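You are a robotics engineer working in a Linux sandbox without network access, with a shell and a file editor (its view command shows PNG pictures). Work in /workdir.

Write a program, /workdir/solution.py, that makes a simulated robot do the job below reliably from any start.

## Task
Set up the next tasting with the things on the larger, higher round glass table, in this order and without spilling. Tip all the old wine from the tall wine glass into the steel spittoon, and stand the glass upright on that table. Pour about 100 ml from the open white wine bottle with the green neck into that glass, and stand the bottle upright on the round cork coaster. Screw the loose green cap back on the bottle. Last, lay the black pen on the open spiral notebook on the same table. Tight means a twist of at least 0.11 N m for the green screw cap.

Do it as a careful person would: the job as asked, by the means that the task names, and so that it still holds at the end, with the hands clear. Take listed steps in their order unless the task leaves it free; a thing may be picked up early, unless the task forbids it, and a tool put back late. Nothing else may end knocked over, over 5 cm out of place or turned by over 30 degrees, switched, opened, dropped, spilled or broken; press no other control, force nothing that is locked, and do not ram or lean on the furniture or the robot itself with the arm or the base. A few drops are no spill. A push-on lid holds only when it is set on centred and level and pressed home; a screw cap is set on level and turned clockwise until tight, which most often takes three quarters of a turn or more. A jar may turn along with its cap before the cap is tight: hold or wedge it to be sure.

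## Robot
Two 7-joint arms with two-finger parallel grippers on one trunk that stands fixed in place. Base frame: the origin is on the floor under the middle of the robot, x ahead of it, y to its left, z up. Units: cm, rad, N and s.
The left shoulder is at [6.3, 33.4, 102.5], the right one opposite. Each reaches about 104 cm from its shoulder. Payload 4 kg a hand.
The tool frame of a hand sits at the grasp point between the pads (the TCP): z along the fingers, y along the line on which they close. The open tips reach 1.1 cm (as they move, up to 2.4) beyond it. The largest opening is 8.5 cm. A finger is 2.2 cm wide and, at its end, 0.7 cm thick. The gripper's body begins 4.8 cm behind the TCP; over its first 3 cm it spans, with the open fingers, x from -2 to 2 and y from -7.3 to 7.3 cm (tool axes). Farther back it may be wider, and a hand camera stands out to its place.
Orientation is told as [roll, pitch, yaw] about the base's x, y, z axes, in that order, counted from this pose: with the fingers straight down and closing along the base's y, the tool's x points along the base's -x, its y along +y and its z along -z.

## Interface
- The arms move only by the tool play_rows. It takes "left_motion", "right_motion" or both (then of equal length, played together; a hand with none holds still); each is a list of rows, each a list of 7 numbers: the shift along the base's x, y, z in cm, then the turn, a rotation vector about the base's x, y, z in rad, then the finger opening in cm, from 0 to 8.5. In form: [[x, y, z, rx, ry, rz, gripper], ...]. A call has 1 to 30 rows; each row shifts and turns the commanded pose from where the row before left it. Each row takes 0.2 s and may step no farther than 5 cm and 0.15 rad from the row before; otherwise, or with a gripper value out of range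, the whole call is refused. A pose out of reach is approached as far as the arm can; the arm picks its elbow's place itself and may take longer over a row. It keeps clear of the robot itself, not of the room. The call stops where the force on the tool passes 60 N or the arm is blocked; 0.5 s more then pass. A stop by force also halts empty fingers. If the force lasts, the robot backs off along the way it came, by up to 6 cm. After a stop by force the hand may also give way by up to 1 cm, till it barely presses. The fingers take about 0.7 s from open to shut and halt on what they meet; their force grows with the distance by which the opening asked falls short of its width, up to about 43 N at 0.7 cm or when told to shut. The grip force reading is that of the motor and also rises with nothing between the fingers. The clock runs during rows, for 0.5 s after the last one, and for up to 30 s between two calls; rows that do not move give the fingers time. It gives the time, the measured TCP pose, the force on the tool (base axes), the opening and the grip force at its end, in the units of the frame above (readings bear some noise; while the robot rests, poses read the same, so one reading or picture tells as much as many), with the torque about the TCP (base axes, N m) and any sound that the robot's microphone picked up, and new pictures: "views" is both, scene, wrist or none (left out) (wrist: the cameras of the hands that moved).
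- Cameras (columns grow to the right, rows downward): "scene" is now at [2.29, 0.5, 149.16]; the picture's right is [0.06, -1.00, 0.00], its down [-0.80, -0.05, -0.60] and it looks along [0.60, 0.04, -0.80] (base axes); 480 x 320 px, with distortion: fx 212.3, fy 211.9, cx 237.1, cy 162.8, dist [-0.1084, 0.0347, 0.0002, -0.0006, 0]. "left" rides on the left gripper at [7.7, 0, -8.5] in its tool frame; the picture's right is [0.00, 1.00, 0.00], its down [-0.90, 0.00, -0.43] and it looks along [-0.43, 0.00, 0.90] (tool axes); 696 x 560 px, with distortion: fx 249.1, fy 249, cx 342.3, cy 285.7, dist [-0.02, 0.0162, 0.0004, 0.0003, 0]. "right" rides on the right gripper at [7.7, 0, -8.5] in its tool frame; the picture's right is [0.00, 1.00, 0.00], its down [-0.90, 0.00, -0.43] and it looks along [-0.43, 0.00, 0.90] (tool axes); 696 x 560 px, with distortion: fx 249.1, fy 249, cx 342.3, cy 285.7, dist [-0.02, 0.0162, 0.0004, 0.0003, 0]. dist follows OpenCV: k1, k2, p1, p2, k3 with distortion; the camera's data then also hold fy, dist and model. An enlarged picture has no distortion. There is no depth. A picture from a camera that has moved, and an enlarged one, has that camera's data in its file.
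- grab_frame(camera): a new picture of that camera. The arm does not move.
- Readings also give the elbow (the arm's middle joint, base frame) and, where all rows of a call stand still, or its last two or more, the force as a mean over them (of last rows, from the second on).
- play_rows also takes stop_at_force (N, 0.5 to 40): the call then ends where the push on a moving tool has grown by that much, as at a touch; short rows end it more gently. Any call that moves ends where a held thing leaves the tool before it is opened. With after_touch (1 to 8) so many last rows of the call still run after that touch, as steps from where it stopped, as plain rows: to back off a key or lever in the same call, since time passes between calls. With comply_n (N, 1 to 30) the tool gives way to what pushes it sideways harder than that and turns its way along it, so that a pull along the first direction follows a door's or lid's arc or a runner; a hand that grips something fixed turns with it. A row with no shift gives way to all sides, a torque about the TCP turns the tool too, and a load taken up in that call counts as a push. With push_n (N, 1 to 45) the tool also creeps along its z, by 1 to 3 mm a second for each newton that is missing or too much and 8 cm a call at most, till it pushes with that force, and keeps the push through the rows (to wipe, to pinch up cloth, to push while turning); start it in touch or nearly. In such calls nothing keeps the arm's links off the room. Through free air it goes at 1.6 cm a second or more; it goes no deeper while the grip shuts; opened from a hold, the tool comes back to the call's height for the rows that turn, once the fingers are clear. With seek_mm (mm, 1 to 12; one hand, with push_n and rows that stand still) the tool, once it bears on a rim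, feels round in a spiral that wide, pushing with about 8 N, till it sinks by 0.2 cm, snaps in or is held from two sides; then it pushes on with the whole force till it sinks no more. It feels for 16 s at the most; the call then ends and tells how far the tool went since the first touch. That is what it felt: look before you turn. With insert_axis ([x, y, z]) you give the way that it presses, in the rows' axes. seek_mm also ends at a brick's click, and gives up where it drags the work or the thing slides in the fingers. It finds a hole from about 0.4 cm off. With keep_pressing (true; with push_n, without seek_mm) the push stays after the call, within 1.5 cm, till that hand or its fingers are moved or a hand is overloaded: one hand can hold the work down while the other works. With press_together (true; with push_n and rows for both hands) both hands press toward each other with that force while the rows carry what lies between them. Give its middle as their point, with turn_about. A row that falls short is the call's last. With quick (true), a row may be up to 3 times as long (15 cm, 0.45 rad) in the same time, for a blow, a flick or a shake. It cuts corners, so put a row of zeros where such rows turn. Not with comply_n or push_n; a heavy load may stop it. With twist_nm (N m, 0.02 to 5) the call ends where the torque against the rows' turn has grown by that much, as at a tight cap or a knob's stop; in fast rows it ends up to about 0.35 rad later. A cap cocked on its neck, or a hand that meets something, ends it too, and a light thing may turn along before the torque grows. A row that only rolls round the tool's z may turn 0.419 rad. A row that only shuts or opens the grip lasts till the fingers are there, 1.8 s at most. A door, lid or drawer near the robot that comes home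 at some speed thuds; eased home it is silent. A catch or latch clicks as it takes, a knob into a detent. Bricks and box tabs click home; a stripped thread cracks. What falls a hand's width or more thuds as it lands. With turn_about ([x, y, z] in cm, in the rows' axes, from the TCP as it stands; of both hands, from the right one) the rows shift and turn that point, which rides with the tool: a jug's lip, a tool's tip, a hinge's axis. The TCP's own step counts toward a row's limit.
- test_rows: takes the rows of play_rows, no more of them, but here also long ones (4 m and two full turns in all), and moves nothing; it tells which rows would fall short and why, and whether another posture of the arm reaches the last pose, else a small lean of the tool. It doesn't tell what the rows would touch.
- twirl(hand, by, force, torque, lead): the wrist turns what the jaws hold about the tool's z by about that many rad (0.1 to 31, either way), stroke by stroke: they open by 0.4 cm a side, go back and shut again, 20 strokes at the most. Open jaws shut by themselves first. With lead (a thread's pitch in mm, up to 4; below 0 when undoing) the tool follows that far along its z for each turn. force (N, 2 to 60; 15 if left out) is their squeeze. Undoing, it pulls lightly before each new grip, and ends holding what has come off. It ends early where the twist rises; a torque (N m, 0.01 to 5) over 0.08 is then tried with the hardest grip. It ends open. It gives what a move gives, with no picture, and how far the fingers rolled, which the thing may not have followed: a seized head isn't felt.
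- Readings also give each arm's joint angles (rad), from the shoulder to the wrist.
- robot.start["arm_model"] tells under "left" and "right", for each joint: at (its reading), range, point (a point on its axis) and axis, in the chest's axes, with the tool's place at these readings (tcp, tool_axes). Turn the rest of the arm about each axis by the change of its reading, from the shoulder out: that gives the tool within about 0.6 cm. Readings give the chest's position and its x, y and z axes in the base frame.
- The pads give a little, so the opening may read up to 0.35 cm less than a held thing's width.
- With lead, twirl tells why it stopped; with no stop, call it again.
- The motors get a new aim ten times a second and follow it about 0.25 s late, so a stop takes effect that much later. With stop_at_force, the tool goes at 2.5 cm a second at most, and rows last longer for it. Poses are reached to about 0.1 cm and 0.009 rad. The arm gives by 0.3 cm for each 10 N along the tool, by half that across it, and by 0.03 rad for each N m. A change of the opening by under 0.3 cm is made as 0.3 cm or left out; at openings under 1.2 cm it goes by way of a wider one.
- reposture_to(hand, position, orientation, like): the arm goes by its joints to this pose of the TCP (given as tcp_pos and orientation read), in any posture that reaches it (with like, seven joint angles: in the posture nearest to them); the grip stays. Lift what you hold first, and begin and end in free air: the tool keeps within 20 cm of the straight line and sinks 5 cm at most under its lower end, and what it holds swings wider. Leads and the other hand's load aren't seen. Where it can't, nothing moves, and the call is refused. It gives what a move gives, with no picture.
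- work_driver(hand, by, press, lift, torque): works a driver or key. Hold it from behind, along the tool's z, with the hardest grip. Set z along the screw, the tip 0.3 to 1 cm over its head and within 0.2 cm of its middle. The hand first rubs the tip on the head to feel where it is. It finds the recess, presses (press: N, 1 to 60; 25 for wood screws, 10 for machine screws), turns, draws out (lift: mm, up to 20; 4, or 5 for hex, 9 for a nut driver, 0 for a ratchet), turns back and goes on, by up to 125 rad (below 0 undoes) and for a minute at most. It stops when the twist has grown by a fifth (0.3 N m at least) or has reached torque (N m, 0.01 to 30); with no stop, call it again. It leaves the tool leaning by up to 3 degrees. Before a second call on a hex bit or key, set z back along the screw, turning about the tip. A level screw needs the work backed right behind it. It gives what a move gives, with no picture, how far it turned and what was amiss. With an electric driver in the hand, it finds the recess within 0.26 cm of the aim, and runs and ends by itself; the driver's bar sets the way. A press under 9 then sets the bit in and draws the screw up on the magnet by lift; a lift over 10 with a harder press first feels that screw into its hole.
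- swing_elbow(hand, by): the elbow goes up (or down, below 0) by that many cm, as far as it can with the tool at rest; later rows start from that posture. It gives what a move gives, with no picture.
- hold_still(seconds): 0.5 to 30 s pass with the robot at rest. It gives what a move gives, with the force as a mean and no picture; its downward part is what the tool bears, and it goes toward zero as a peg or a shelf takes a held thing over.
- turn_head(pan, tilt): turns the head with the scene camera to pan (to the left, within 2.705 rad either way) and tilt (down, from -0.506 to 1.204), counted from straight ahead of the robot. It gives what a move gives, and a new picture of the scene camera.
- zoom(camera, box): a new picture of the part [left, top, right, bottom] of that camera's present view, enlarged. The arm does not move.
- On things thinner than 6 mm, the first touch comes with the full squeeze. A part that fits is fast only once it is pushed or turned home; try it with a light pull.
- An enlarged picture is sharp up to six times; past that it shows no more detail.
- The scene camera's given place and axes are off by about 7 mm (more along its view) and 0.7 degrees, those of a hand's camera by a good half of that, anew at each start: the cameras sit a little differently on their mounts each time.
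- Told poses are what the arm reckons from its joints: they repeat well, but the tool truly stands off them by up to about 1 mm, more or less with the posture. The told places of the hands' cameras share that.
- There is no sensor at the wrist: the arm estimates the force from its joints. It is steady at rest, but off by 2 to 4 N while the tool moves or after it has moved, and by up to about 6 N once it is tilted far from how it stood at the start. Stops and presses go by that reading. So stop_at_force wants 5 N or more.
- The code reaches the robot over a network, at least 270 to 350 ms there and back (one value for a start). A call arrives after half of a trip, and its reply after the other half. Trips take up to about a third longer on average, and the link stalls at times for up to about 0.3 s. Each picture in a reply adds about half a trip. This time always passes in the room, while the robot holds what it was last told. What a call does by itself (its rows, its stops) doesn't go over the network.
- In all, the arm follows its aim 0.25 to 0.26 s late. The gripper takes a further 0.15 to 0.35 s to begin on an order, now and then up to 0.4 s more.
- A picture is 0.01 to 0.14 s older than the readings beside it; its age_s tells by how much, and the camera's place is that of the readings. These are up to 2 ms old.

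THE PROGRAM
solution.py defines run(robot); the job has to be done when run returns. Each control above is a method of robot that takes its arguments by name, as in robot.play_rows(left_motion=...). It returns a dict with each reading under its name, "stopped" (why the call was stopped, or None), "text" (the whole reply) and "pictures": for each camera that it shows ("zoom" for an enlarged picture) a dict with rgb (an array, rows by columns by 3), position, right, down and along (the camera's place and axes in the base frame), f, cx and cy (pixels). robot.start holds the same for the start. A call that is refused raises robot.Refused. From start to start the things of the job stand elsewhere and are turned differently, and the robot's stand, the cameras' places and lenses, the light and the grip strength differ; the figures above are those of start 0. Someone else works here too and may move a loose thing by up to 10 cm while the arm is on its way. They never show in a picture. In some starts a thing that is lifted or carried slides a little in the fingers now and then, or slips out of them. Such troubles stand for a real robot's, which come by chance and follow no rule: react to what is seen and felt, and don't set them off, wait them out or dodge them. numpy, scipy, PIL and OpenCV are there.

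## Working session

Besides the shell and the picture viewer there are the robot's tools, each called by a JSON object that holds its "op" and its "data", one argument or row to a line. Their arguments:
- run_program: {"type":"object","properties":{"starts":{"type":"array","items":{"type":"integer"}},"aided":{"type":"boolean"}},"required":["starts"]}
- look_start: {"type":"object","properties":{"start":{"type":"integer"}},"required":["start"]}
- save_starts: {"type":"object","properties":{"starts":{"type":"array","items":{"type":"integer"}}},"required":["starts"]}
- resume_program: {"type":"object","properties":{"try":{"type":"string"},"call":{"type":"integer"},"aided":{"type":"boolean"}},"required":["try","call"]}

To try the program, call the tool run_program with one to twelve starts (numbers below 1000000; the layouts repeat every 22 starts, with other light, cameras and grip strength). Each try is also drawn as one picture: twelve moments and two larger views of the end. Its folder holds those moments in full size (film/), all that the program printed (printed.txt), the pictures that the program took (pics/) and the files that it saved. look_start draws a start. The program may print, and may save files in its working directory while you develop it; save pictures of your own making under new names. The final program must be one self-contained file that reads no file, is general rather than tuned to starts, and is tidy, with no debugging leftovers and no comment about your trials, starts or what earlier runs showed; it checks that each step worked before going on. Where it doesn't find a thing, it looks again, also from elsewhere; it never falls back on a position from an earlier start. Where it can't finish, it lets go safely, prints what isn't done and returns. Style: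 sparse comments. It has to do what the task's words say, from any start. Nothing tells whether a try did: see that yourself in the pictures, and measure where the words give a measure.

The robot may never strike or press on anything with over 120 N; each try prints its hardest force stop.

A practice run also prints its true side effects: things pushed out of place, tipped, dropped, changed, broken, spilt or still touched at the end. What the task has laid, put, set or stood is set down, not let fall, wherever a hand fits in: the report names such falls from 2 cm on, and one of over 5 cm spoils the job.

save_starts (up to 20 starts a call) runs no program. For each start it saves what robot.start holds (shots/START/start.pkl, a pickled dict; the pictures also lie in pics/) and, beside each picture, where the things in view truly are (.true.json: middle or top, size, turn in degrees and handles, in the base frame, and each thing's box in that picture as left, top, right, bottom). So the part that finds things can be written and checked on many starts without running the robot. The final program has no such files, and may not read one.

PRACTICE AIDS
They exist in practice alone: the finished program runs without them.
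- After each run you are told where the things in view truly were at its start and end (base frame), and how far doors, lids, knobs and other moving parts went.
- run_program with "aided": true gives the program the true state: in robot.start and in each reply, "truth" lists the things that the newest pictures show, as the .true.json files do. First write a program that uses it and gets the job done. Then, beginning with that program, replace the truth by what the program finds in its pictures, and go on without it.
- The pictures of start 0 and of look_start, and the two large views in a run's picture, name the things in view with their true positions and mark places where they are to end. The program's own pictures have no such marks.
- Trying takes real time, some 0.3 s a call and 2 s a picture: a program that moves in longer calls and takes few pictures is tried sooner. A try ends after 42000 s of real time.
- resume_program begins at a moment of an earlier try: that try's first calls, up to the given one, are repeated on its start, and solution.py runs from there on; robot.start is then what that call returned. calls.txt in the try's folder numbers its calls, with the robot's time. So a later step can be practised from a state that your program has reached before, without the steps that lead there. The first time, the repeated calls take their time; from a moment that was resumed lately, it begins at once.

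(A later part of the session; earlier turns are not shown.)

```bash
cd /workdir; cat dev/src/40_scene.py dev/src/70_finish.py
```

```text
class Scene:
    """Where the things stand, as the cameras last showed."""

    def __init__(self, cameras):
        self.cameras, self.places, self.lost, self.table_colours = cameras, {}, set(), {}

    def spot(self, name):
        return self.places[name][:3, 3]

    def cylinders(self, skip=(), names=('bottle', 'spittoon', 'glass')):
        return np.array([(*carry(place, (low + high) / 2 * UP)[:2], r, place[2, 3] + low, place[2, 3] + high)
                         for name, place in self.places.items() if name in names and name not in skip
                         for r, low, high in SHAPES[name]]).reshape(-1, 5)

    def flat_cylinders(self, skip=()):
        """The table, then the low things on it."""
        rows = [(*self.spot('table')[:2], TABLE_R, TABLE_Z - 3, TABLE_Z), *self.cylinders(skip, ('cap', 'coaster'))]
        patches = {'pen': ([(x, 0, 0) for x in np.linspace(-6.3, 6.3, 12)], .8, 2 * PEN_R),
                   'notebook': ([(x, y, 0) for x in np.linspace(-13, 13, 8) for y in np.linspace(-8, 8, 5)], 2.9, 1.2)}
        for name, (points, r, height) in patches.items():
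            if name in self.places and name not in skip:
                rows += [(x, y, r, TABLE_Z, z + height) for x, y, z in carry(self.places[name], points)]
        return np.array(rows)

    def room(self):
        return np.vstack([STAND, np.add(FURNITURE, (*self.spot('table')[:2], 0, 0, 0))])

    def underlay(self, spot):
        """The thickness of the coaster or the notebook, if one of them lies at that spot."""
        if 'coaster' in self.places and apart(spot, self.spot('coaster')) < COASTER_R:
            return COASTER_H
        if 'notebook' in self.places:
            x, y, _ = carry(inv(self.places['notebook']), spot)
            if abs(x) < BOOK_SIZE[0] / 2 and abs(y) < BOOK_SIZE[1] / 2:
                return PAGE_H if x < 0 else COVER_H
        return 0.

    def expose(self, view):
        """Notes what colour the bare table has in a view."""
        chart = Chart(self.spot('table'), TABLE_R, TABLE_Z, 1)
        points = chart.points[chart.radius < TABLE_R - 2]
        points = points[to_cylinders(np.pad(points, ((0, 0), (0, 1)))[:, None], self.flat_cylinders()[1:]) > .5]
        colours, inside = view.sample(points[None])
        colours = colours[inside & ~view.hidden(points, self.cylinders())]
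        colours = colours[colours[:, 1] > 1.08 * colours[:, 0]]
        if len(colours) > 15:
            self.table_colours[view.camera] = np.median(colours[colours.sum(1) >= np.percentile(colours.sum(1), 25)], 0)
        view.table_colour = self.table_colours.get(view.camera, TABLE_COLOUR)
        return view

    def find_table(self, views):
        chart = Chart((57, 0), 55, TABLE_Z, .7)
        self.places['table'] = chart.peaks([chart.circle(views, TABLE_R, (), .2)])[0]
        self.fit(['table'], [self.expose(view) for view in views], (3, 1.5))

    def candidates(self, name, views):
        """The places on the table that look most like the thing."""
        table, tall = self.spot('table'), self.cylinders([name])
        height = {'bottle': np.mean(SLEEVE), 'spittoon': SPITTOON_H, 'cap': 1.2}.get(name, .6)
        half, overhang = (TABLE_R + 16, 3) if name == 'notebook' else (TABLE_R + 5, -1)
        chart = Chart(table, half, TABLE_Z + height, .25 if name in ('pen', 'glass') else .4)
        beyond = 99. * (chart.radius > TABLE_R + overhang)
        if name == 'glass':
            rings = ((.15, FOOT_R), (12.5, 4.2), (GLASS_H, RIM_R))
            score = sum(Chart(table, half, TABLE_Z + z, chart.cell).circle(views, r, tall, .02) for z, r in rings)
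            for x, y, r, _, _ in tall:
                beyond[chart.distance(x, y) < r + 2.5] = 99
            return chart.peaks([score - beyond], count=4)
        if name == 'notebook':
            yaws = np.arange(0, 180, 5)
            return chart.peaks(self.notebook_scores(chart, views, yaws) - beyond, yaws, 1)
        if name == 'pen':
            yaws = np.arange(0, 180, 4)
            return chart.peaks(self.pen_scores(chart, views, yaws) - beyond, yaws)
        mark, radius = {'bottle': (green, NECK_R), 'spittoon': (black, 5.9), 'coaster': (orange, COASTER_R),
                        'cap': (green, CAP_R)}[name]
        return chart.peaks([chart.disc(chart.evidence(views, mark, tall)[0], radius, 2) - beyond])

    def notebook_scores(self, chart, views, yaws):
        found = (chart.evidence(views, mark, self.cylinders()) for mark in (bright, lambda t: -t.mean(-1) * 4))
        (pages, spine), scores = (votes / (count + .5) for votes, count in found), []
        for yaw in yaws:
            x, y = np.abs(chart.stencil(22, yaw))
            edge = np.maximum(x - BOOK_SIZE[0] / 2, y - BOOK_SIZE[1] / 2)
            scores.append(chart.blob(pages, edge < 0, edge < 2.5)
                          + chart.blob(spine, (x < .5) & (edge < 0), (x < 3) & (edge < 0)) / 3)
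        return np.array(scores)

    def pen_scores(self, chart, views, yaws):
        votes, count = chart.evidence(views, thin, self.cylinders())
        usable = chart.radius < TABLE_R - .3
        for x, y, r, _, _ in self.cylinders((), ('cap', 'coaster')):
            usable &= chart.distance(x, y) > r + .5
        if 'notebook' in self.places:
            x, y, _ = np.abs(carry(inv(self.places['notebook']), chart.points)).transpose(2, 0, 1)
            edge = np.maximum(x - BOOK_SIZE[0] / 2, y - BOOK_SIZE[1] / 2)
            usable = usable & (edge > 1.2) | (edge < -.6) & (x > 1.3)
        votes, scores = votes / (count + .5), []
        votes = np.where(usable, np.maximum(votes, votes / 2), -.1)
        for yaw in yaws:
            x, y = np.abs(chart.stencil(9, yaw))
            bar, flanks = (x < 6) & (y < .4), (x < 6) & (y > .9) & (y < 1.6)
            scores.append(chart.mean(votes, bar) - chart.mean(np.maximum(votes, 0), flanks))
        return np.array(scores)

    def sightings(self, name, views, reach):
        return [Sighting(view, name, self.places[name], reach, self.cylinders([name])) for view in views]

    def fit(self, names, views, reaches=(.6, .35, .3), calibrate=False):
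        priors = {name: (self.places[name], FREEDOM.get(name, (3, 3, 0, 0, 0, 0))) for name in names}
        for reach in reaches:
            sightings = [s for name in names for s in self.sightings(name, views, reach)]
            if calibrate:
                adjust(sightings + self.cameras.fingers(.25), self.places, priors, self.cameras.mounts)
            else:
                adjust(sightings, self.places, priors)

    def settle(self, name, views, reach=1.5):
        """Slides a thing onto the edges near its place, and returns its support there."""
        for view in views:
            view.drift[:] = 0
        if name in ('pen', 'notebook', 'spittoon'):
            self.fit([name], views, (reach, reach))
        else:
            shifts = Chart((0, 0), reach, 0, .1).points.reshape(-1, 3)
            score = sum(s.agreement(shifts) for s in self.sightings(name, views, 1.5 * reach))
            self.places[name] = shifted(self.places[name], shifts[np.argmax(score - .3 * norm(shifts, axis=1))])
        self.fit([name], views, (.7, .4, .3))
        return self.support(name, views)

    def support(self, name, views):
        """The share of a thing's outline that shows as edges, and how many of its points are in view."""
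        hits = []
        for s in self.sightings(name, views, .8):
            offsets, found = s.edges()
            hits += list(found & (abs(offsets) < max(2 * EDGE_ERROR.get(name, .07), s.pixel)))
        return float(np.mean(hits)) if hits else 0., len(hits)

    def find(self, name, views):
        """Searches the whole table for a thing; if that fails its old place is kept."""
        old, rated = self.places.get(name), []
        rival = 0 if old is None else self.support(name, views)[0] + .08 * (name not in self.lost)
        for place in self.candidates(name, views):
            rise = self.underlay(place[:3, 3]) if name in ('bottle', 'glass', 'cap', 'pen') else 0
            self.places[name] = shifted(place, rise * UP)
            share, count = self.settle(name, views)
            if share >= SUPPORT[name] and count >= 10 and (share > rival or apart(self.spot(name), old[:2, 3]) < 2):
                rated.append((share, self.places[name]))
        del self.places[name]
        if rated or old is not None:
            self.places[name] = max(rated[:1 if name != 'glass' else None], key=lambda r: r[0])[1] if rated else old
        if rated and name == 'notebook' and self.ink(views) < 0:
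            self.places[name] = rolled(self.places[name], 180)
        (self.lost.discard if rated else self.lost.add)(name)
        return bool(rated)

    def confirm(self, name, views, unless_within=0.):
        """Whether the views show a thing at about its place, which is then made exact; None if they cannot tell."""
        old = self.places[name]
        share, count = self.settle(name, views, 1.2)
        seen = share >= SUPPORT[name] and count >= 10
        if not seen or norm(self.spot(name) - old[:3, 3]) < unless_within:
            self.places[name] = old
        return seen or (False if count >= 20 else None)

    def look(self, cameras, points, subject=None):
        views = (self.cameras.look(camera, points, subject) for camera in cameras)
        return [self.expose(view) for view in views if view]

    def overview(self):
        return self.look(CAMERAS, around(self.spot('table'), TABLE_R + 2, TABLE_Z, TABLE_Z + SPITTOON_H))

    def close_up(self, name, cameras, margin=2.5):
        """Enlarged views of a thing, from those cameras that have some of it in sight."""
        place, views = self.places[name], []
        for camera in cameras:
            parts = outline(name, carry(inv(place), self.cameras.eye(camera)))
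            points = carry(place, np.vstack([part[1] for part in parts]))
            if self.cameras.in_sight(camera, points, self.cylinders([name]), name).sum() >= 10:
                padded = np.vstack([points + margin * s * e for s in (-1, 1) for e in np.eye(3)])
                views += self.look([camera], padded, name)
        return views

    def watch(self):
        """Looks whether anything has been moved, finds it anew, and returns the names of such things."""
        views, before = self.overview(), {name: self.spot(name) for name in SUPPORT if name in self.places}
        for name in before:
            seen = self.confirm(name, views, .6)
            if (seen is False or name in self.lost) and not self.find(name, views) and seen:
                self.lost.discard(name)
        return [name for name, spot in before.items() if apart(spot, self.spot(name)) > 2]

    def inspect(self, name, cameras):
        """Takes a thing's exact place from close by."""
        views = self.close_up(name, cameras)
        if not (views and self.confirm(name, views)):
            self.lost.add(name)
            raise Trouble(f'the {name} is not where it was')
        return views

    def in_hand(self, arm, cameras=CAMERAS, unless_within=0.):
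        """Measures how the held thing sits in the fingers. Returns whether it was seen."""
        name, expected = arm.held, arm.pose @ arm.grip
        self.places[name], (freedom, slides, pivots), rated = expected, PLAY[name], []
        views = self.close_up(name, cameras, 2.5 - min(slides) / 2)
        for slide, pivot in product(slides, pivots):
            for view in views:
                view.drift[:] = 0
            self.places[name] = guess = arm.pose @ pose((0, 0, 0), turn((0, 1, 0), pivot)) @ arm.grip @ pose(slide * UP)
            for reach in (2, 1.5, .8, .4, .3) if views else ():
                adjust(self.sightings(name, views, reach), self.places, {name: (guess, freedom)}, frame=arm.pose)
            share, count = self.support(name, views)
            rated.append((share * (count >= 8) - .08 * bool(slide or pivot), self.places.pop(name)))
        share, place = max(rated, key=lambda r: r[0])
        if share >= SUPPORT[name] and norm((place - expected)[:3, 3]) > unless_within:
            arm.grip = inv(arm.pose) @ place
        return share >= SUPPORT[name]

    def ink(self, views):
        """How much more blue writing the notebook has on its +x half: the cover's inside has some, the pad none."""
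        x, y = np.mgrid[-14:14:.1, -9.5:9.5:.1]
        points, ink = carry(self.places['notebook'], np.stack([x, y, 0 * x + PAGE_H], -1)), 0
        for view in views:
            colours, inside = view.sample(points)
            tint = view.tint(colours)
            blue = tint[..., 2] - tint[..., :2].mean(-1)
            seen = inside & ~view.hidden(points, self.cylinders()) & (abs(x) > 1.5)
            if seen.any():
                ink += (np.sign(x) * np.clip(blue - np.median(blue[seen]) - .08, 0, .1))[seen].sum()
        return ink
    def take_cap(self):
        self.go_above(0)
        self.locate('cap')
        (gap, width), options = GRASPS['cap'], []
        for yaw, slant in product(range(0, 360, 10), (0, -25, 25)):
            middle = pose(self.scene.spot('cap') + CAP_H / 2 * UP, hanging_hand(yaw) @ turn((0, 1, 0), slant))
            reach = [middle @ pose((CAP_H / 2 - CAP_GRASP - abs(slant) / 60 - back) * UP) for back in (6, 2, 0)]
            lift = [reach[-1], shifted(reach[-1], 3 * UP)]
            options.append(Option([Leg(reach, gap, None, ('cap',)), Leg(lift, width, None, ('cap',))], 10 * abs(slant)))
        self.take(self.left, 'cap', options, HANGING)

    def hover_over_neck(self, height):
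        """Brings the left hand over the bottle, with room in the wrist to turn clockwise."""
        arm, options = self.left, []
        if 'bottle' in self.scene.lost:
            self.locate('bottle')
        for yaw in range(0, 360, 15):
            over = pose(self.scene.spot('bottle') + (BOTTLE_H + height) * UP, hanging_hand(yaw))
            options.append(Option([Leg([rolled(over, a) for a in (0, 140, 280)], arm.span, arm.load)]))
        self.planner.begin(arm, options, 'the neck of the bottle', HANGING)

    def set_cap_on(self):
        arm, scene = self.left, self.scene
        if not arm.held:
            self.take_cap()
        if arm.grip[2, 2] > -.98:
            self.put_down(arm, room=7)
            raise Trouble('the cap had to be moved before it could be taken from straight above')
        self.hover_over_neck(CAP_GRASP + 2)
        above = arm.aim
        for offset in ((0, 0), (.13, 0), (-.13, 0), (0, .13), (0, -.13)):
            self.check_grip(arm)
            if not scene.in_hand(arm, ['left']):
                raise Trouble('the cap cannot be seen in the fingers')
            scene.inspect('bottle', ['left'])
            mouth = scene.spot('bottle') + BOTTLE_H * UP + above[:3, :2] @ offset
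            for _ in range(3):
                miss = mouth + .45 * UP - (arm.pose @ arm.grip)[:3, 3]
                if np.hypot(*miss[:2]) > .06 or miss[2] < -.3:
                    arm.move(shifted(arm.aim, miss), step=.8)
            arm.feel(np.arange(.1, 2.1, .1), 12)
            if (arm.pose @ arm.grip)[2, 3] < mouth[2] - .7:
                arm.held = None
                return
            arm.move(pose(at(arm.aim[:2, 3], above[2, 3]), arm.aim[:3, :3]), step=.8)
        raise Trouble('the cap did not go onto the neck')

    def label(self):
        """What the cameras see of the bottle's label: a brightness for each point, NaN where it is hidden."""
        foot, seen = self.scene.spot('bottle'), []
        for view in self.scene.look(['scene', 'right'], around(foot, BOTTLE_R, foot[2] + 2, foot[2] + 18)):
            facing = heading(bearing(view.position - foot) + np.arange(-55, 56, 3))
            points = foot + BOTTLE_R * facing + np.arange(3, 18, .2)[:, None, None] * UP
            colours, inside = view.sample(points, .15)
            inside &= ~view.hidden(points, self.scene.cylinders(['bottle']))
            seen.append(np.where(inside, np.log(colours + 25).mean(-1), np.nan))
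        return np.concatenate(seen)

    def grip_cap(self):
        """Takes hold of the cap that sits on the bottle."""
        arm = self.left
        if arm.gap:
            self.hover_over_neck(CAP_GRASP + 3)
            self.scene.inspect('bottle', CAMERAS)
            arm.move(pose(self.scene.spot('bottle') + (BOTTLE_H + CAP_GRASP - 1.3) * UP, arm.aim[:3, :3]), step=1)
            arm.fingers(0)
        if abs(arm.opening - GRASPS['cap'][1]) > .12:
            raise Trouble('the fingers missed the cap')

    def stroke(self, degrees):
        """Turns the cap clockwise while pressing on it, after a new grip if the wrist needs it. Returns how far."""
        arm = self.left

        def room():
            return np.degrees(self.link.readings["left joints allow a turn about the tool's z of"][0]) - 8
        if room() < 70:
            arm.fingers(GRASPS['cap'][1] + 1.4)
            height = self.scene.spot('bottle')[2] + BOTTLE_H + CAP_GRASP - 1.2
            level = pose(at(arm.pose[:2, 3], height), hanging_hand(bearing(arm.aim[:3, 0])))
            arm.play([level] + [rolled(level, -a) for a in 200 * eased(200 / 14)])
            arm.fingers(0)
            self.grip_cap()
        degrees = min(degrees, room())
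        arm.play([arm.aim] * 3 + [rolled(arm.aim, a) for a in degrees * eased(degrees / 12)], push_n=15)
        return degrees

    def screw_cap(self):
        """Pressed down as it is, the bottle only turns along with the cap at twice the twist that is wanted."""
        arm = self.left
        try:
            self.grip_cap()
            if not self.turned:
                self.turned = self.stroke(260)
            before = self.label()
            while self.turned < 1200:
                self.turned += self.stroke(80)
                after = self.label()
                if likeness(before, after) < .5:
                    return
                before = after
            raise GiveUp('the cap does not get tight')
        finally:
            arm.fingers(GRASPS['cap'][0])
            arm.move(shifted(arm.aim, 6 * UP), step=2.5)

    @staticmethod
    def pen_grasps():
        """Tool poses in the pen's frame, and what each costs."""
        tip = fingertip(GRASPS['pen'][1])
        for along, side, tilt, lean in product((0, -2, 2, -4, 4), (0, 180), (0, -15, 15, -30, 30), (0, -7, 7)):
            grasp = pose((0, 0, 0), hanging_hand(side) @ turn((0, 1, 0), tilt) @ turn((1, 0, 0), lean))
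            corners = carry(grasp, [(x, y, tip) for x in (-1.1, 1.1) for y in (-1.7, 1.7)])
            touch = carry(grasp, (np.sign(tilt) * -.8, 0, tip - .4))
            grasp = shifted(grasp, (along - touch[0], -touch[1], .15 - corners[:, 2].min()))
            yield grasp, along ** 2 / 3 + abs(tilt) / 6 + abs(lean)

    def laying_options(self, grip, skip):
        """Ways to lay the pen on the pad, over the table."""
        scene, options = self.scene, []
        load, fingers = place_balls(grip, shape_balls('pen')), hand_balls(GRASPS['pen'][0])
        for x, y, yaw, roll in product((-4.5, -7, -9.5), (-5, -2.5, 0, 2.5, 5), range(0, 360, 20), (0, -22, 22)):
            flat = pose((x, y, PAGE_H + .3), turn(UP, yaw))
            ends = carry(flat, [(-PEN_LENGTH / 2, 0, 0), (PEN_LENGTH / 2, 0, 0)])
            margin = min(np.min(-ends[:, 0] - 1.5), np.min(np.array(BOOK_SIZE) / 2 - np.abs(ends[:, :2])))
            place = scene.places['notebook'] @ flat @ pose(PEN_R * UP, turn((1, 0, 0), roll)) @ pose(-PEN_R * UP)
            out, down = apart(place[:3, 3], scene.spot('table')), place @ inv(grip)
            if margin > .8 and out < TABLE_R - 2 and down[0, 2] > -.3:
                down = shifted(down, max(0, TABLE_Z + PAGE_H + .3 - lowest(down, fingers)) * UP)
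                legs = [Leg([shifted(down, 5 * UP), down], GRASPS['pen'][0], load, ('notebook', *skip)),
                        Leg([down, down @ pose((0, 0, -BACK_OFF))], GRASPS['pen'][0], None, ('notebook', *skip))]
                cost = 2 * max(0, 2.5 - margin) + max(0, out - 22) + abs(roll) / 4 + np.hypot(x, y) / 2
                options.append(Option(legs, cost))
        return options

    def take_pen(self):
        """Takes the pen with the arm and grasp from which it is best laid on the pad. Returns False if none will do."""
        self.withdraw()
        place, (gap, width) = self.scene.places['pen'], GRASPS['pen']
        options, skip = [], ('pen', 'notebook') if place[2, 3] > TABLE_Z + .2 else ('pen',)
        for local, cost in self.pen_grasps():
            grasp = place @ local
            reach = [shifted(grasp @ pose((0, 0, -4)), 3 * UP), grasp @ pose((0, 0, -1.5)), grasp]
            legs = [Leg(reach, gap, None, skip), Leg([grasp, shifted(grasp, 3 * UP)], width, None, skip)]
            options.append(Option(legs, cost, inv(local)))
        least, best = np.inf, None
        for arm in (self.right, self.left):
            offers = []
            for option in self.planner.rank(arm, options, 8, HANGING):
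                if len(offers) < 3 and option.cost < least:
                    lays = self.planner.rank(arm, self.laying_options(option.tag, ('arm', 'pen')), 2, HANGING)
                    offers += [option._replace(cost=option.cost + lays[1].cost)] if len(lays) == 2 else []
            if offers and min(o.cost for o in offers) < least:
                least, best = min(o.cost for o in offers), (arm, 'pen', offers, HANGING)
        if best:
            self.take(*best)
        return bool(best)

    def from_pen(self, spots, reach):
        """The distances from the spots to points along the pen."""
        points = carry(self.scene.places['pen'], [(x, 0, 0) for x in np.linspace(-reach, reach, 15)])
        return norm((spots[..., None, :] - points)[..., :2], axis=-1)

    def free_pen(self):
        def cost(spots):
            return self.from_home(spots) + 3 * np.maximum(0, 13 - self.from_pen(spots, 2).max(-1)) ** 2
        self.move_spittoon(cost)

    def pen_on_pad(self):
        x, y, _ = carry(inv(self.scene.places['notebook']), self.scene.spot('pen'))
        return -BOOK_SIZE[0] / 2 + 2 < x < -2 and abs(y) < BOOK_SIZE[1] / 2 - 2

    def lay_pen(self):
        scene = self.scene
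        if self.right.held == 'spittoon':
            self.free_pen()
        if not self.holder('pen'):
            self.planner.retreat(self.left)
            self.locate('pen')
            if self.pen_laid and self.pen_on_pad():
                return
            self.pen_laid = False
            pinned = self.from_pen(scene.spot('spittoon'), PEN_LENGTH / 2).min() < SPITTOON_FOOT_R + PEN_R + .2
            if pinned or not self.take_pen():
                self.free_pen()
                self.locate('pen')
                if not self.take_pen():
                    raise Trouble('there is no room to take the pen')
        arm = self.holder('pen')
        if 'notebook' in scene.lost:
            self.locate('notebook')
        planned = scene.places['notebook']
        down = self.arrive(arm, self.laying_options(arm.grip, ()), 'the notebook', HANGING).legs[0].keys[1]
        scene.inspect('notebook', [arm.name, 'scene'])
        arm.move(scene.places['notebook'] @ inv(planned) @ down, step=1.2)
        self.let_go(arm, TABLE_Z + PAGE_H)
        self.pen_laid = True
        scene.inspect('pen', [arm.name])
        if not self.pen_on_pad():
            raise Trouble('the pen does not lie on the page')
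        if arm is self.left:
            self.planner.retreat(arm)

    def withdraw(self):
        for arm in self.arms.values():
            if not arm.held:
                self.planner.retreat(arm)

    def look_over(self):
        """With the hands away, makes sure that what was put in place is still there."""
        self.withdraw()
        self.scene.watch()
        if self.left.held == 'bottle' or not self.bottle_on_coaster():
            self.stand_bottle()
        if self.holder('pen') or not self.pen_on_pad():
            self.lay_pen()
        self.withdraw()

    def leave_off(self):
        for arm in self.arms.values():
            if arm.held == 'spittoon':
                self.move_spittoon(self.straying)
            elif arm.held:
                self.put_down(arm)

    def steps(self):
        return [(self.survey, 'finding the things'),
                (self.clear_coaster, 'making room on the coaster'),
                (self.empty_glass, 'tipping the old wine into the spittoon'),
                (self.stand_glass, 'standing the glass on the table'),
                (self.pour, 'pouring 100 ml'),
                (self.stand_bottle, 'standing the bottle on the coaster'),
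                (self.set_cap_on, 'setting the cap on the bottle'),
                (self.screw_cap, 'screwing the cap tight'),
                (self.lay_pen, 'laying the pen on the notebook'),
                (self.return_spittoon, 'seeing that the spittoon is in its place'),
                (self.look_over, 'looking it all over with the hands away')]

    def attempt(self, step, times=8):
        """Returns what went wrong last, or None once the step has worked."""
        reason = None
        for _ in range(times):
            try:
                for arm in self.arms.values():
                    self.check_grip(arm)
                    if reason and arm.held in ('bottle', 'glass'):
                        self.scene.in_hand(arm, CAMERAS, 1)
                return step()
            except (Trouble, LookupError, ValueError) as trouble:
                print(f'Setback: {trouble}.')
                reason = trouble
            except GiveUp as trouble:
                return trouble
        return reason


def run(robot):
    job = Tasting(robot)
    steps = job.steps()
    for i, (step, _) in enumerate(steps):
        reason = job.attempt(step)
        if reason:
            print(f'Stopped because {reason}. Not done: {"; ".join(words for _, words in steps[i:])}.')
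            if 'table' in job.scene.places and (job.attempt(job.leave_off, 2) or job.attempt(job.withdraw, 1)):
                print('The hands could not be brought clear.')
            return
    print(f'The tasting is set up, with about {job.poured:.0f} ml in the glass.')
```

```bash
cd /workdir; cat dev/src/20_arm.py
```

```text
# ---------------------------------------------------------------- arms

# Postures high above the table's side, alike for both arms, and one on the way between them.
HANGING = np.array([0, .3, 0, 1.35, 0, 1.49, 0])
LEVEL = np.array([-.8, .55, 0, 2.3, 1.7, -1.55, 0])
BETWEEN = np.array([-.4, .2, 0, 1.75, .85, -.05, 0])

# A stretch of motion: key poses, finger gap, balls of what is held (tool frame), and things that it may touch.
Leg = namedtuple('Leg', 'keys gap load skip', defaults=(None, ()))
Option = namedtuple('Option', 'legs cost tag', defaults=(0., None))


class Link:
    """The robot, with its latest readings."""

    def __init__(self, robot):
        self.robot, self.readings = robot, robot.start

    def __call__(self, control, **arguments):
        try:
            reply = getattr(self.robot, control)(**arguments)
        except self.robot.Refused as refusal:
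            raise Trouble(f'{control} was refused: {refusal}') from refusal
        if 'left_tcp_pos' in reply:
            self.readings = reply
        return reply

    def now(self):
        return float(self.readings['time_s'])


class Arm:
    def __init__(self, link, name):
        start = link.robot.start
        self.link, self.name = link, name
        self.side = 1 if name == 'left' else -1
        chest = pose(start['chest position'], np.transpose(start['chest axes']))
        self.linkage = Linkage(start['arm_model'][name], chest)
        self.aim, self.gap = self.pose, OPEN
        self.held, self.grip, self.width, self.burden = None, None, 0., 0.

    def reading(self, key):
        return np.array(self.link.readings[f'{self.name}_{key}'])

    @property
    def pose(self):
        axes = Rotation.from_euler('xyz', self.reading('orientation')).as_matrix()
        return pose(self.reading('tcp_pos'), axes @ TOOL_ZERO)

    @property
    def joints(self):
        return self.reading('joint angles')

    @property
    def rest(self):
        return LEVEL if self.joints[5] < 0 else HANGING

    @property
    def opening(self):
        return float(self.reading('finger_gap'))

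    @property
    def weight(self):
        return -float(self.reading('contact_force')[2])

    @property
    def span(self):
        return self.width if self.held else self.gap

    @property
    def load(self):
        return place_balls(self.grip, shape_balls(self.held)) if self.held else None

    def balls(self, without=None):
        parts = [hand_balls(min(self.opening, OPEN))] + ([] if self.held in (None, without) else [self.load])
        return np.vstack([place_balls(self.pose, np.vstack(parts)), self.linkage.limb_balls(self.joints[None])[0]])

    def holding(self, place):
        """The tool pose that brings the held thing to that place."""
        return place @ inv(self.grip)

    def rows(self, poses):
        return [[float(v) for v in np.concatenate(difference(a, b))] + [float(self.gap)]
                for a, b in zip([self.aim, *poses], poses)]

    def play(self, poses, **options):
        """One row for each pose. Returns whether a force or twist stop that was asked for ended it."""
        for i in range(0, len(poses), 30):
            part = poses[i:i + 30]
            stopped = self.link('play_rows', **{f'{self.name}_motion': self.rows(part)}, **options)['stopped']
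            self.aim = part[-1]
            if 'push_n' in options:
                self.aim = self.pose @ pose(options['push_n'] * GIVE * UP)
            elif self.astray() and not stopped:
                self.wait(.7)
                stopped = 'it fell short' if self.astray() else None
            if stopped:
                self.aim = self.pose
                if 'as was asked' in stopped:
                    return True
                raise Trouble(f'the {self.name} arm did not get there: {stopped}')
        return False

    def astray(self):
        shift, spin = difference(self.pose, self.aim)
        return norm(shift) > (1.6 if self.held == 'bottle' else .9) or norm(spin) > .07

    def move(self, *keys, step=3.5, swing=.12):
        """Straight legs through the key poses, each eased in and out."""
        poses = []
        for a, b in zip([self.aim, *keys], keys):
            shift, spin = difference(a, b)
            length = max(norm(shift) / step, norm(spin) / swing)
            if length < 1e-3:
                continue
            leg = [pose(a[:3, 3] + t * shift, spun(t * spin) @ a[:3, :3]) for t in eased(length)]
            if len(poses) + len(leg) > 30:
                self.play(poses)
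                poses = []
            poses += leg
        self.play(poses)

    def travel(self, keys):
        """Moves through the key poses; with the bottle slowly, so as to stop if it slides down onto something."""
        if self.held != 'bottle':
            return self.move(*keys)
        path, stops = list(trace([self.aim, *keys], 2, .08)[1:]), 0
        self.check_weight()
        while self.play(path, stop_at_force=6):
            self.check_weight()
            passed = np.argmin([norm(np.concatenate(difference(self.aim, p)) * np.repeat([1, 25], 3)) for p in path])
            path, stops = path[passed + 1:] or path[-1:], stops + 1
            if stops > 8:
                raise Trouble(f'something is in the way of the {self.held}')
        self.check_weight()

    def check_weight(self):
        if self.weight < self.burden - 6.5:
            self.move(shifted(self.aim, HOVER * UP), step=1)
            self.burden = self.weight
            raise Trouble(f'the weight of the {self.held} was no longer on the hand')

    def feel(self, depths, force):
        """Creeps down through the depths until it touches something; returns whether it did."""
        return self.play([shifted(self.aim, -depth * UP) for depth in depths], stop_at_force=force)

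    def fingers(self, gap):
        self.gap = gap
        self.link('play_rows', **{f'{self.name}_motion': self.rows([self.aim])})
        return self.opening

    def wait(self, seconds):
        self.link('hold_still', seconds=seconds)

    def can_play(self, keys):
        keys = keys if len(keys) <= 30 else [keys[int(i)] for i in np.linspace(0, len(keys) - 1, 30)]
        try:
            return 'every row is in reach' in self.link('test_rows', **{f'{self.name}_motion': self.rows(keys)})['text']
        except Trouble:
            return True

    def posture_pose(self, q):
        return self.linkage.forward(q[None])[0][0]

    def posture_for(self, goal, seed):
        postures, errors = self.linkage.follow(seed, [trace([self.posture_pose(seed), goal, goal])])
        return postures[0, -1] if errors[0, -1] < .004 else None

    def take_posture(self, q):
        goal = self.posture_pose(q)
        reply = self.link('reposture_to', hand=self.name, position=goal[:3, 3].tolist(),
                          orientation=euler(goal[:3, :3]), like=q.tolist())
        self.aim = self.pose
        if reply['stopped']:
            raise Trouble(f'the {self.name} arm was stopped: {reply["stopped"]}')


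class Planner:
    """Picks motions that keep clear of everything and that the joints can follow."""

    def __init__(self, arms, scene):
        self.arms, self.scene = arms, scene
        self.random = np.random.default_rng(0)

    def partner(self, arm):
        return self.arms[HANDS[arm.name == 'left']]

    def other_arm(self, arm, skip):
        return np.array([[0, 0, -99., 0]]) if 'arm' in skip else self.partner(arm).balls()

    def gauge(self, arm, gap, load=None, skip=()):
        """A function that gives the clearance of the hand and its load at many poses."""
        hand, other = hand_balls(gap), self.other_arm(arm, skip)
        tall = np.vstack([self.scene.cylinders(skip), self.scene.room(), (6, 33, 6, 0, 108), (6, -33, 6, 0, 108)])
        flat = self.scene.flat_cylinders(skip)
        balls = hand if load is None else np.vstack([hand, load])
        low = len(hand) if 'table' in skip else len(balls)

        def clearance(poses):
            placed = place_balls(poses, balls)
            gaps = np.minimum(to_cylinders(placed, tall), to_cylinders(placed[:, :low], flat) + .5)
            near = other[to_balls(other[:, None], place_balls(poses[::3], np.array([[0, 0, -12, 26.]]))[:, 0]) < 6]
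            return np.minimum(gaps, to_balls(placed, near) - 2) if len(near) else gaps
        return clearance

    @staticmethod
    def crowding(gaps):
        return float((np.maximum(0, 3 - gaps) ** 2).sum() + 6 * max(0, 2 - gaps.min()) ** 2)

    def strain(self, arm, paths, skip=(), lead_in=None, seed=None):
        """What each path costs the joints; infinite where they cannot follow it or a limb hits something."""
        postures, errors = arm.linkage.follow(arm.joints if seed is None else seed, paths)
        solid = np.vstack([self.scene.cylinders(), self.scene.room(), self.scene.flat_cylinders()[:1]])
        other, costs = self.other_arm(arm, skip), []
        for i, path in enumerate(paths):
            part = slice(lead_in[i] if lead_in else 0, len(path))
            q = postures[i, part]
            limbs = arm.linkage.limb_balls(q[::2])
            gap = min(to_cylinders(limbs, solid).min(), to_balls(limbs, other).min() - 2)
            margin = np.minimum(q - arm.linkage.low, arm.linkage.high - q)
            margin[:, 3] = np.minimum(margin[:, 3] + .1, q[:, 3] - .25)
            margin = np.minimum(margin.min(1), np.abs(q[:, 5]))
            bad = errors[i, part].max() > .004 or gap < .5
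            costs.append(np.inf if bad else 400 * max(0, .25 - margin.min()) ** 2 + 2 * max(0, 4 - gap) ** 2)
        return np.array(costs)

    def rank(self, arm, options, enough=6, seed=None):
        """The options that can be done, coming from the present posture or from the seed; best first."""
        gauges, rated, start = {}, [], arm.aim if seed is None else arm.posture_pose(seed)
        for option in options:
            cost, paths = option.cost, []
            for leg in option.legs:
                key = (leg.gap, id(leg.load), leg.skip)
                if key not in gauges:
                    gauges[key] = self.gauge(arm, *leg[1:])
                paths.append(trace(leg.keys, 1.5))
                gaps = gauges[key](paths[-1])
                cost += self.crowding(gaps) if gaps.min() >= .25 else np.inf
                if cost == np.inf:
                    break
            else:
                rated.append((cost, option, np.concatenate(paths)))
        rated.sort(key=lambda r: r[0])
        ranked = []
        for i in range(0, len(rated), 40):
            batch = rated[i:i + 40]
            if len(ranked) >= enough and batch[0][0] > ranked[enough - 1].cost:
                break
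            leads = [trace([start, path[0]], 3, .2) for _, _, path in batch]
            strains = self.strain(arm, [np.concatenate([lead, r[2]]) for lead, r in zip(leads, batch)],
                                  batch[0][1].legs[0].skip, [len(lead) for lead in leads], seed)
            ranked += [r[1]._replace(cost=r[0] + s) for r, s in zip(batch, strains) if s < np.inf]
            ranked.sort(key=lambda o: o.cost)
        return ranked[:enough]

    def detour(self, arm, goal):
        """Random points on a way to the goal, and the share of the turn that is done at each."""
        rnd = self.random
        a, b = arm.aim[:3, 3], goal[:3, 3]
        cruise = max(a[2], b[2]) + rnd.choice([0, rnd.uniform(0, 8), rnd.uniform(0, 40)])
        spread = rnd.choice([0, 3, 8])
        first, last = (at(p[:2] + rnd.normal(0, spread, 2), cruise if rnd.random() < .7 else rnd.uniform(p[2], cruise))
                       for p in (a, b))
        middle = at((first + last)[:2] / 2 + rnd.normal(0, rnd.choice([0, 6, 14]), 2), max(first[2], last[2]))
        aside = a + rnd.choice([0, 3, 6]) * heading(rnd.uniform(0, 360)) + rnd.uniform(0, 1.5) * UP
        inward = rnd.choice([0, rnd.uniform(0, 20)]) * unit(at(arm.linkage.points[1] - middle, 0))
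        points = np.array([aside, first + inward / 2, middle + inward, last + inward / 2])
        return points, np.array([0, 0, rnd.choice([0, .5, .5, 1]), 1])

    def routes(self, arm, goal):
        """Ways to the goal that keep clear of everything, best first."""
        start = arm.aim
        clearance = self.gauge(arm, arm.span, arm.load)

        def room(poses):
            strength = BOTTLE_REACH + 3 - arm.linkage.lever(poses) if arm.held == 'bottle' else np.inf
            return np.minimum(np.minimum(clearance(poses), arm.linkage.spare_reach(poses)), strength)
        ends = room(np.array([start, goal])) - .15
        if arm.linkage.spare_reach(goal[None])[0] < 0:
            return
        spin = difference(start, goal)[1]
        floor = (-np.inf, -np.inf, min(start[2, 3], goal[2, 3]) if arm.held else -np.inf)

        def rate(points, shares):
            keys = [start] + [pose(np.maximum(p, floor), spun(s * spin) @ start[:3, :3])
                              for p, s in zip(points, shares)] + [goal]
            path = trace(keys)
            gaps, steps = room(path), np.arange(len(path))
            least = np.minimum(1.5, np.minimum(ends[0] + .15 * steps, ends[1] + .15 * steps[::-1]))
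            height = (path[:, 2, 3] - floor[2]).sum() if arm.held == 'spittoon' else 0
            cost = self.crowding(gaps) + len(path) / 2 + height + 1e4 * (gaps < least).any()
            return cost, points, shares, keys[1:], gaps.min()

        found = [rate([], [])]
        if found[0][4] > 3:
            yield [found[0][3]]
        found += [rate(*self.detour(arm, goal)) for _ in range(120)]
        for spread in (4, 2, 1):
            found.sort(key=lambda f: f[0])
            found += [rate(f[1] + self.random.normal(0, spread, (4, 3)) * (self.random.random((4, 1)) < .5), f[2])
                      for f in found[:6] if len(f[1]) for _ in range(7)]
        found = sorted((f for f in found if f[0] < 1e4), key=lambda f: f[0])
        for i in range(0, len(found), 30):
            yield [f[3] for f in found[i:i + 30]]

    def go(self, arm, goal, then=()):
        """Moves to the goal so that the key poses in `then` can follow. Returns False, unmoved, if it finds no way."""
        for ways in self.routes(arm, goal):
            strains = self.strain(arm, [trace([arm.aim, *keys, *then]) for keys in ways])
            for i in np.argsort(strains + .3 * np.arange(len(ways)))[:2]:
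                if strains[i] < np.inf and arm.can_play([*ways[i], *then]):
                    arm.travel(ways[i])
                    return True
        return False

    def begin(self, arm, options, what, rest=None):
        """Moves to the beginning of the best option, and returns that option.

        With a rest posture, it makes room with the other hand and comes by way of that posture if need be.
        """
        remedies = [lambda: None]
        if rest is not None:
            remedies = [lambda: self.ready(arm, rest), lambda: self.retreat(self.partner(arm)),
                        lambda: self.park(arm, rest)]
        for remedy in remedies:
            remedy()
            for option in self.rank(arm, options):
                keys = [key for leg in option.legs for key in leg.keys]
                if self.go(arm, keys[0], keys[1:]):
                    return option
        raise Trouble(f'there is no clear way to {what}')

    def glide(self, arm, posture):
        """Moves the tool as it goes when the joints turn evenly. Returns False, unmoved, if that is not clear."""
        poses = arm.linkage.forward(np.linspace(arm.joints, posture, 300))[0]
        turns = Rotation.from_matrix(poses[1:, :3, :3] @ poses[:-1, :3, :3].transpose(0, 2, 1)).magnitude()
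        length = np.cumsum(np.maximum(norm(np.diff(poses[:, :3, 3], axis=0), axis=1) / 3.8, turns / .12))
        path = poses[1:][np.searchsorted(length, eased(length[-1]) * length[-1] - 1e-9)]
        gaps = self.gauge(arm, arm.span, arm.load)(path)
        if (gaps < np.minimum(3, gaps[0] - .1)).any() or self.strain(arm, [path])[0] == np.inf:
            return False
        arm.play(path)
        return True

    def retreat(self, arm):
        """Takes the hand to the place of its rest posture, after rising first if things are in the way."""
        here, there = arm.aim, arm.posture_pose(arm.rest)
        if max(norm(d) for d in difference(here, there)) < .1 or self.glide(arm, arm.rest):
            return
        for above in (pose(at(p[:2, 3], there[2, 3] + 4), here[:3, :3]) for p in (here, there)):
            if self.go(arm, above) and self.glide(arm, arm.rest):
                return
        if not self.go(arm, there) and arm.aim[2, 3] < there[2, 3]:
            raise Trouble(f'there is no clear way back for the {arm.name} hand')

    def park(self, arm, rest):
        """Takes the arm, elbow and all, to a rest posture."""
        self.retreat(arm)
        if arm.rest is not rest:
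            arm.take_posture(BETWEEN)
        if np.abs(arm.joints - rest).max() > .2:
            arm.take_posture(rest)

    def ready(self, arm, rest):
        """Bends the wrist the way that it is bent in that rest posture."""
        if arm.rest is not rest:
            self.park(arm, rest)
```

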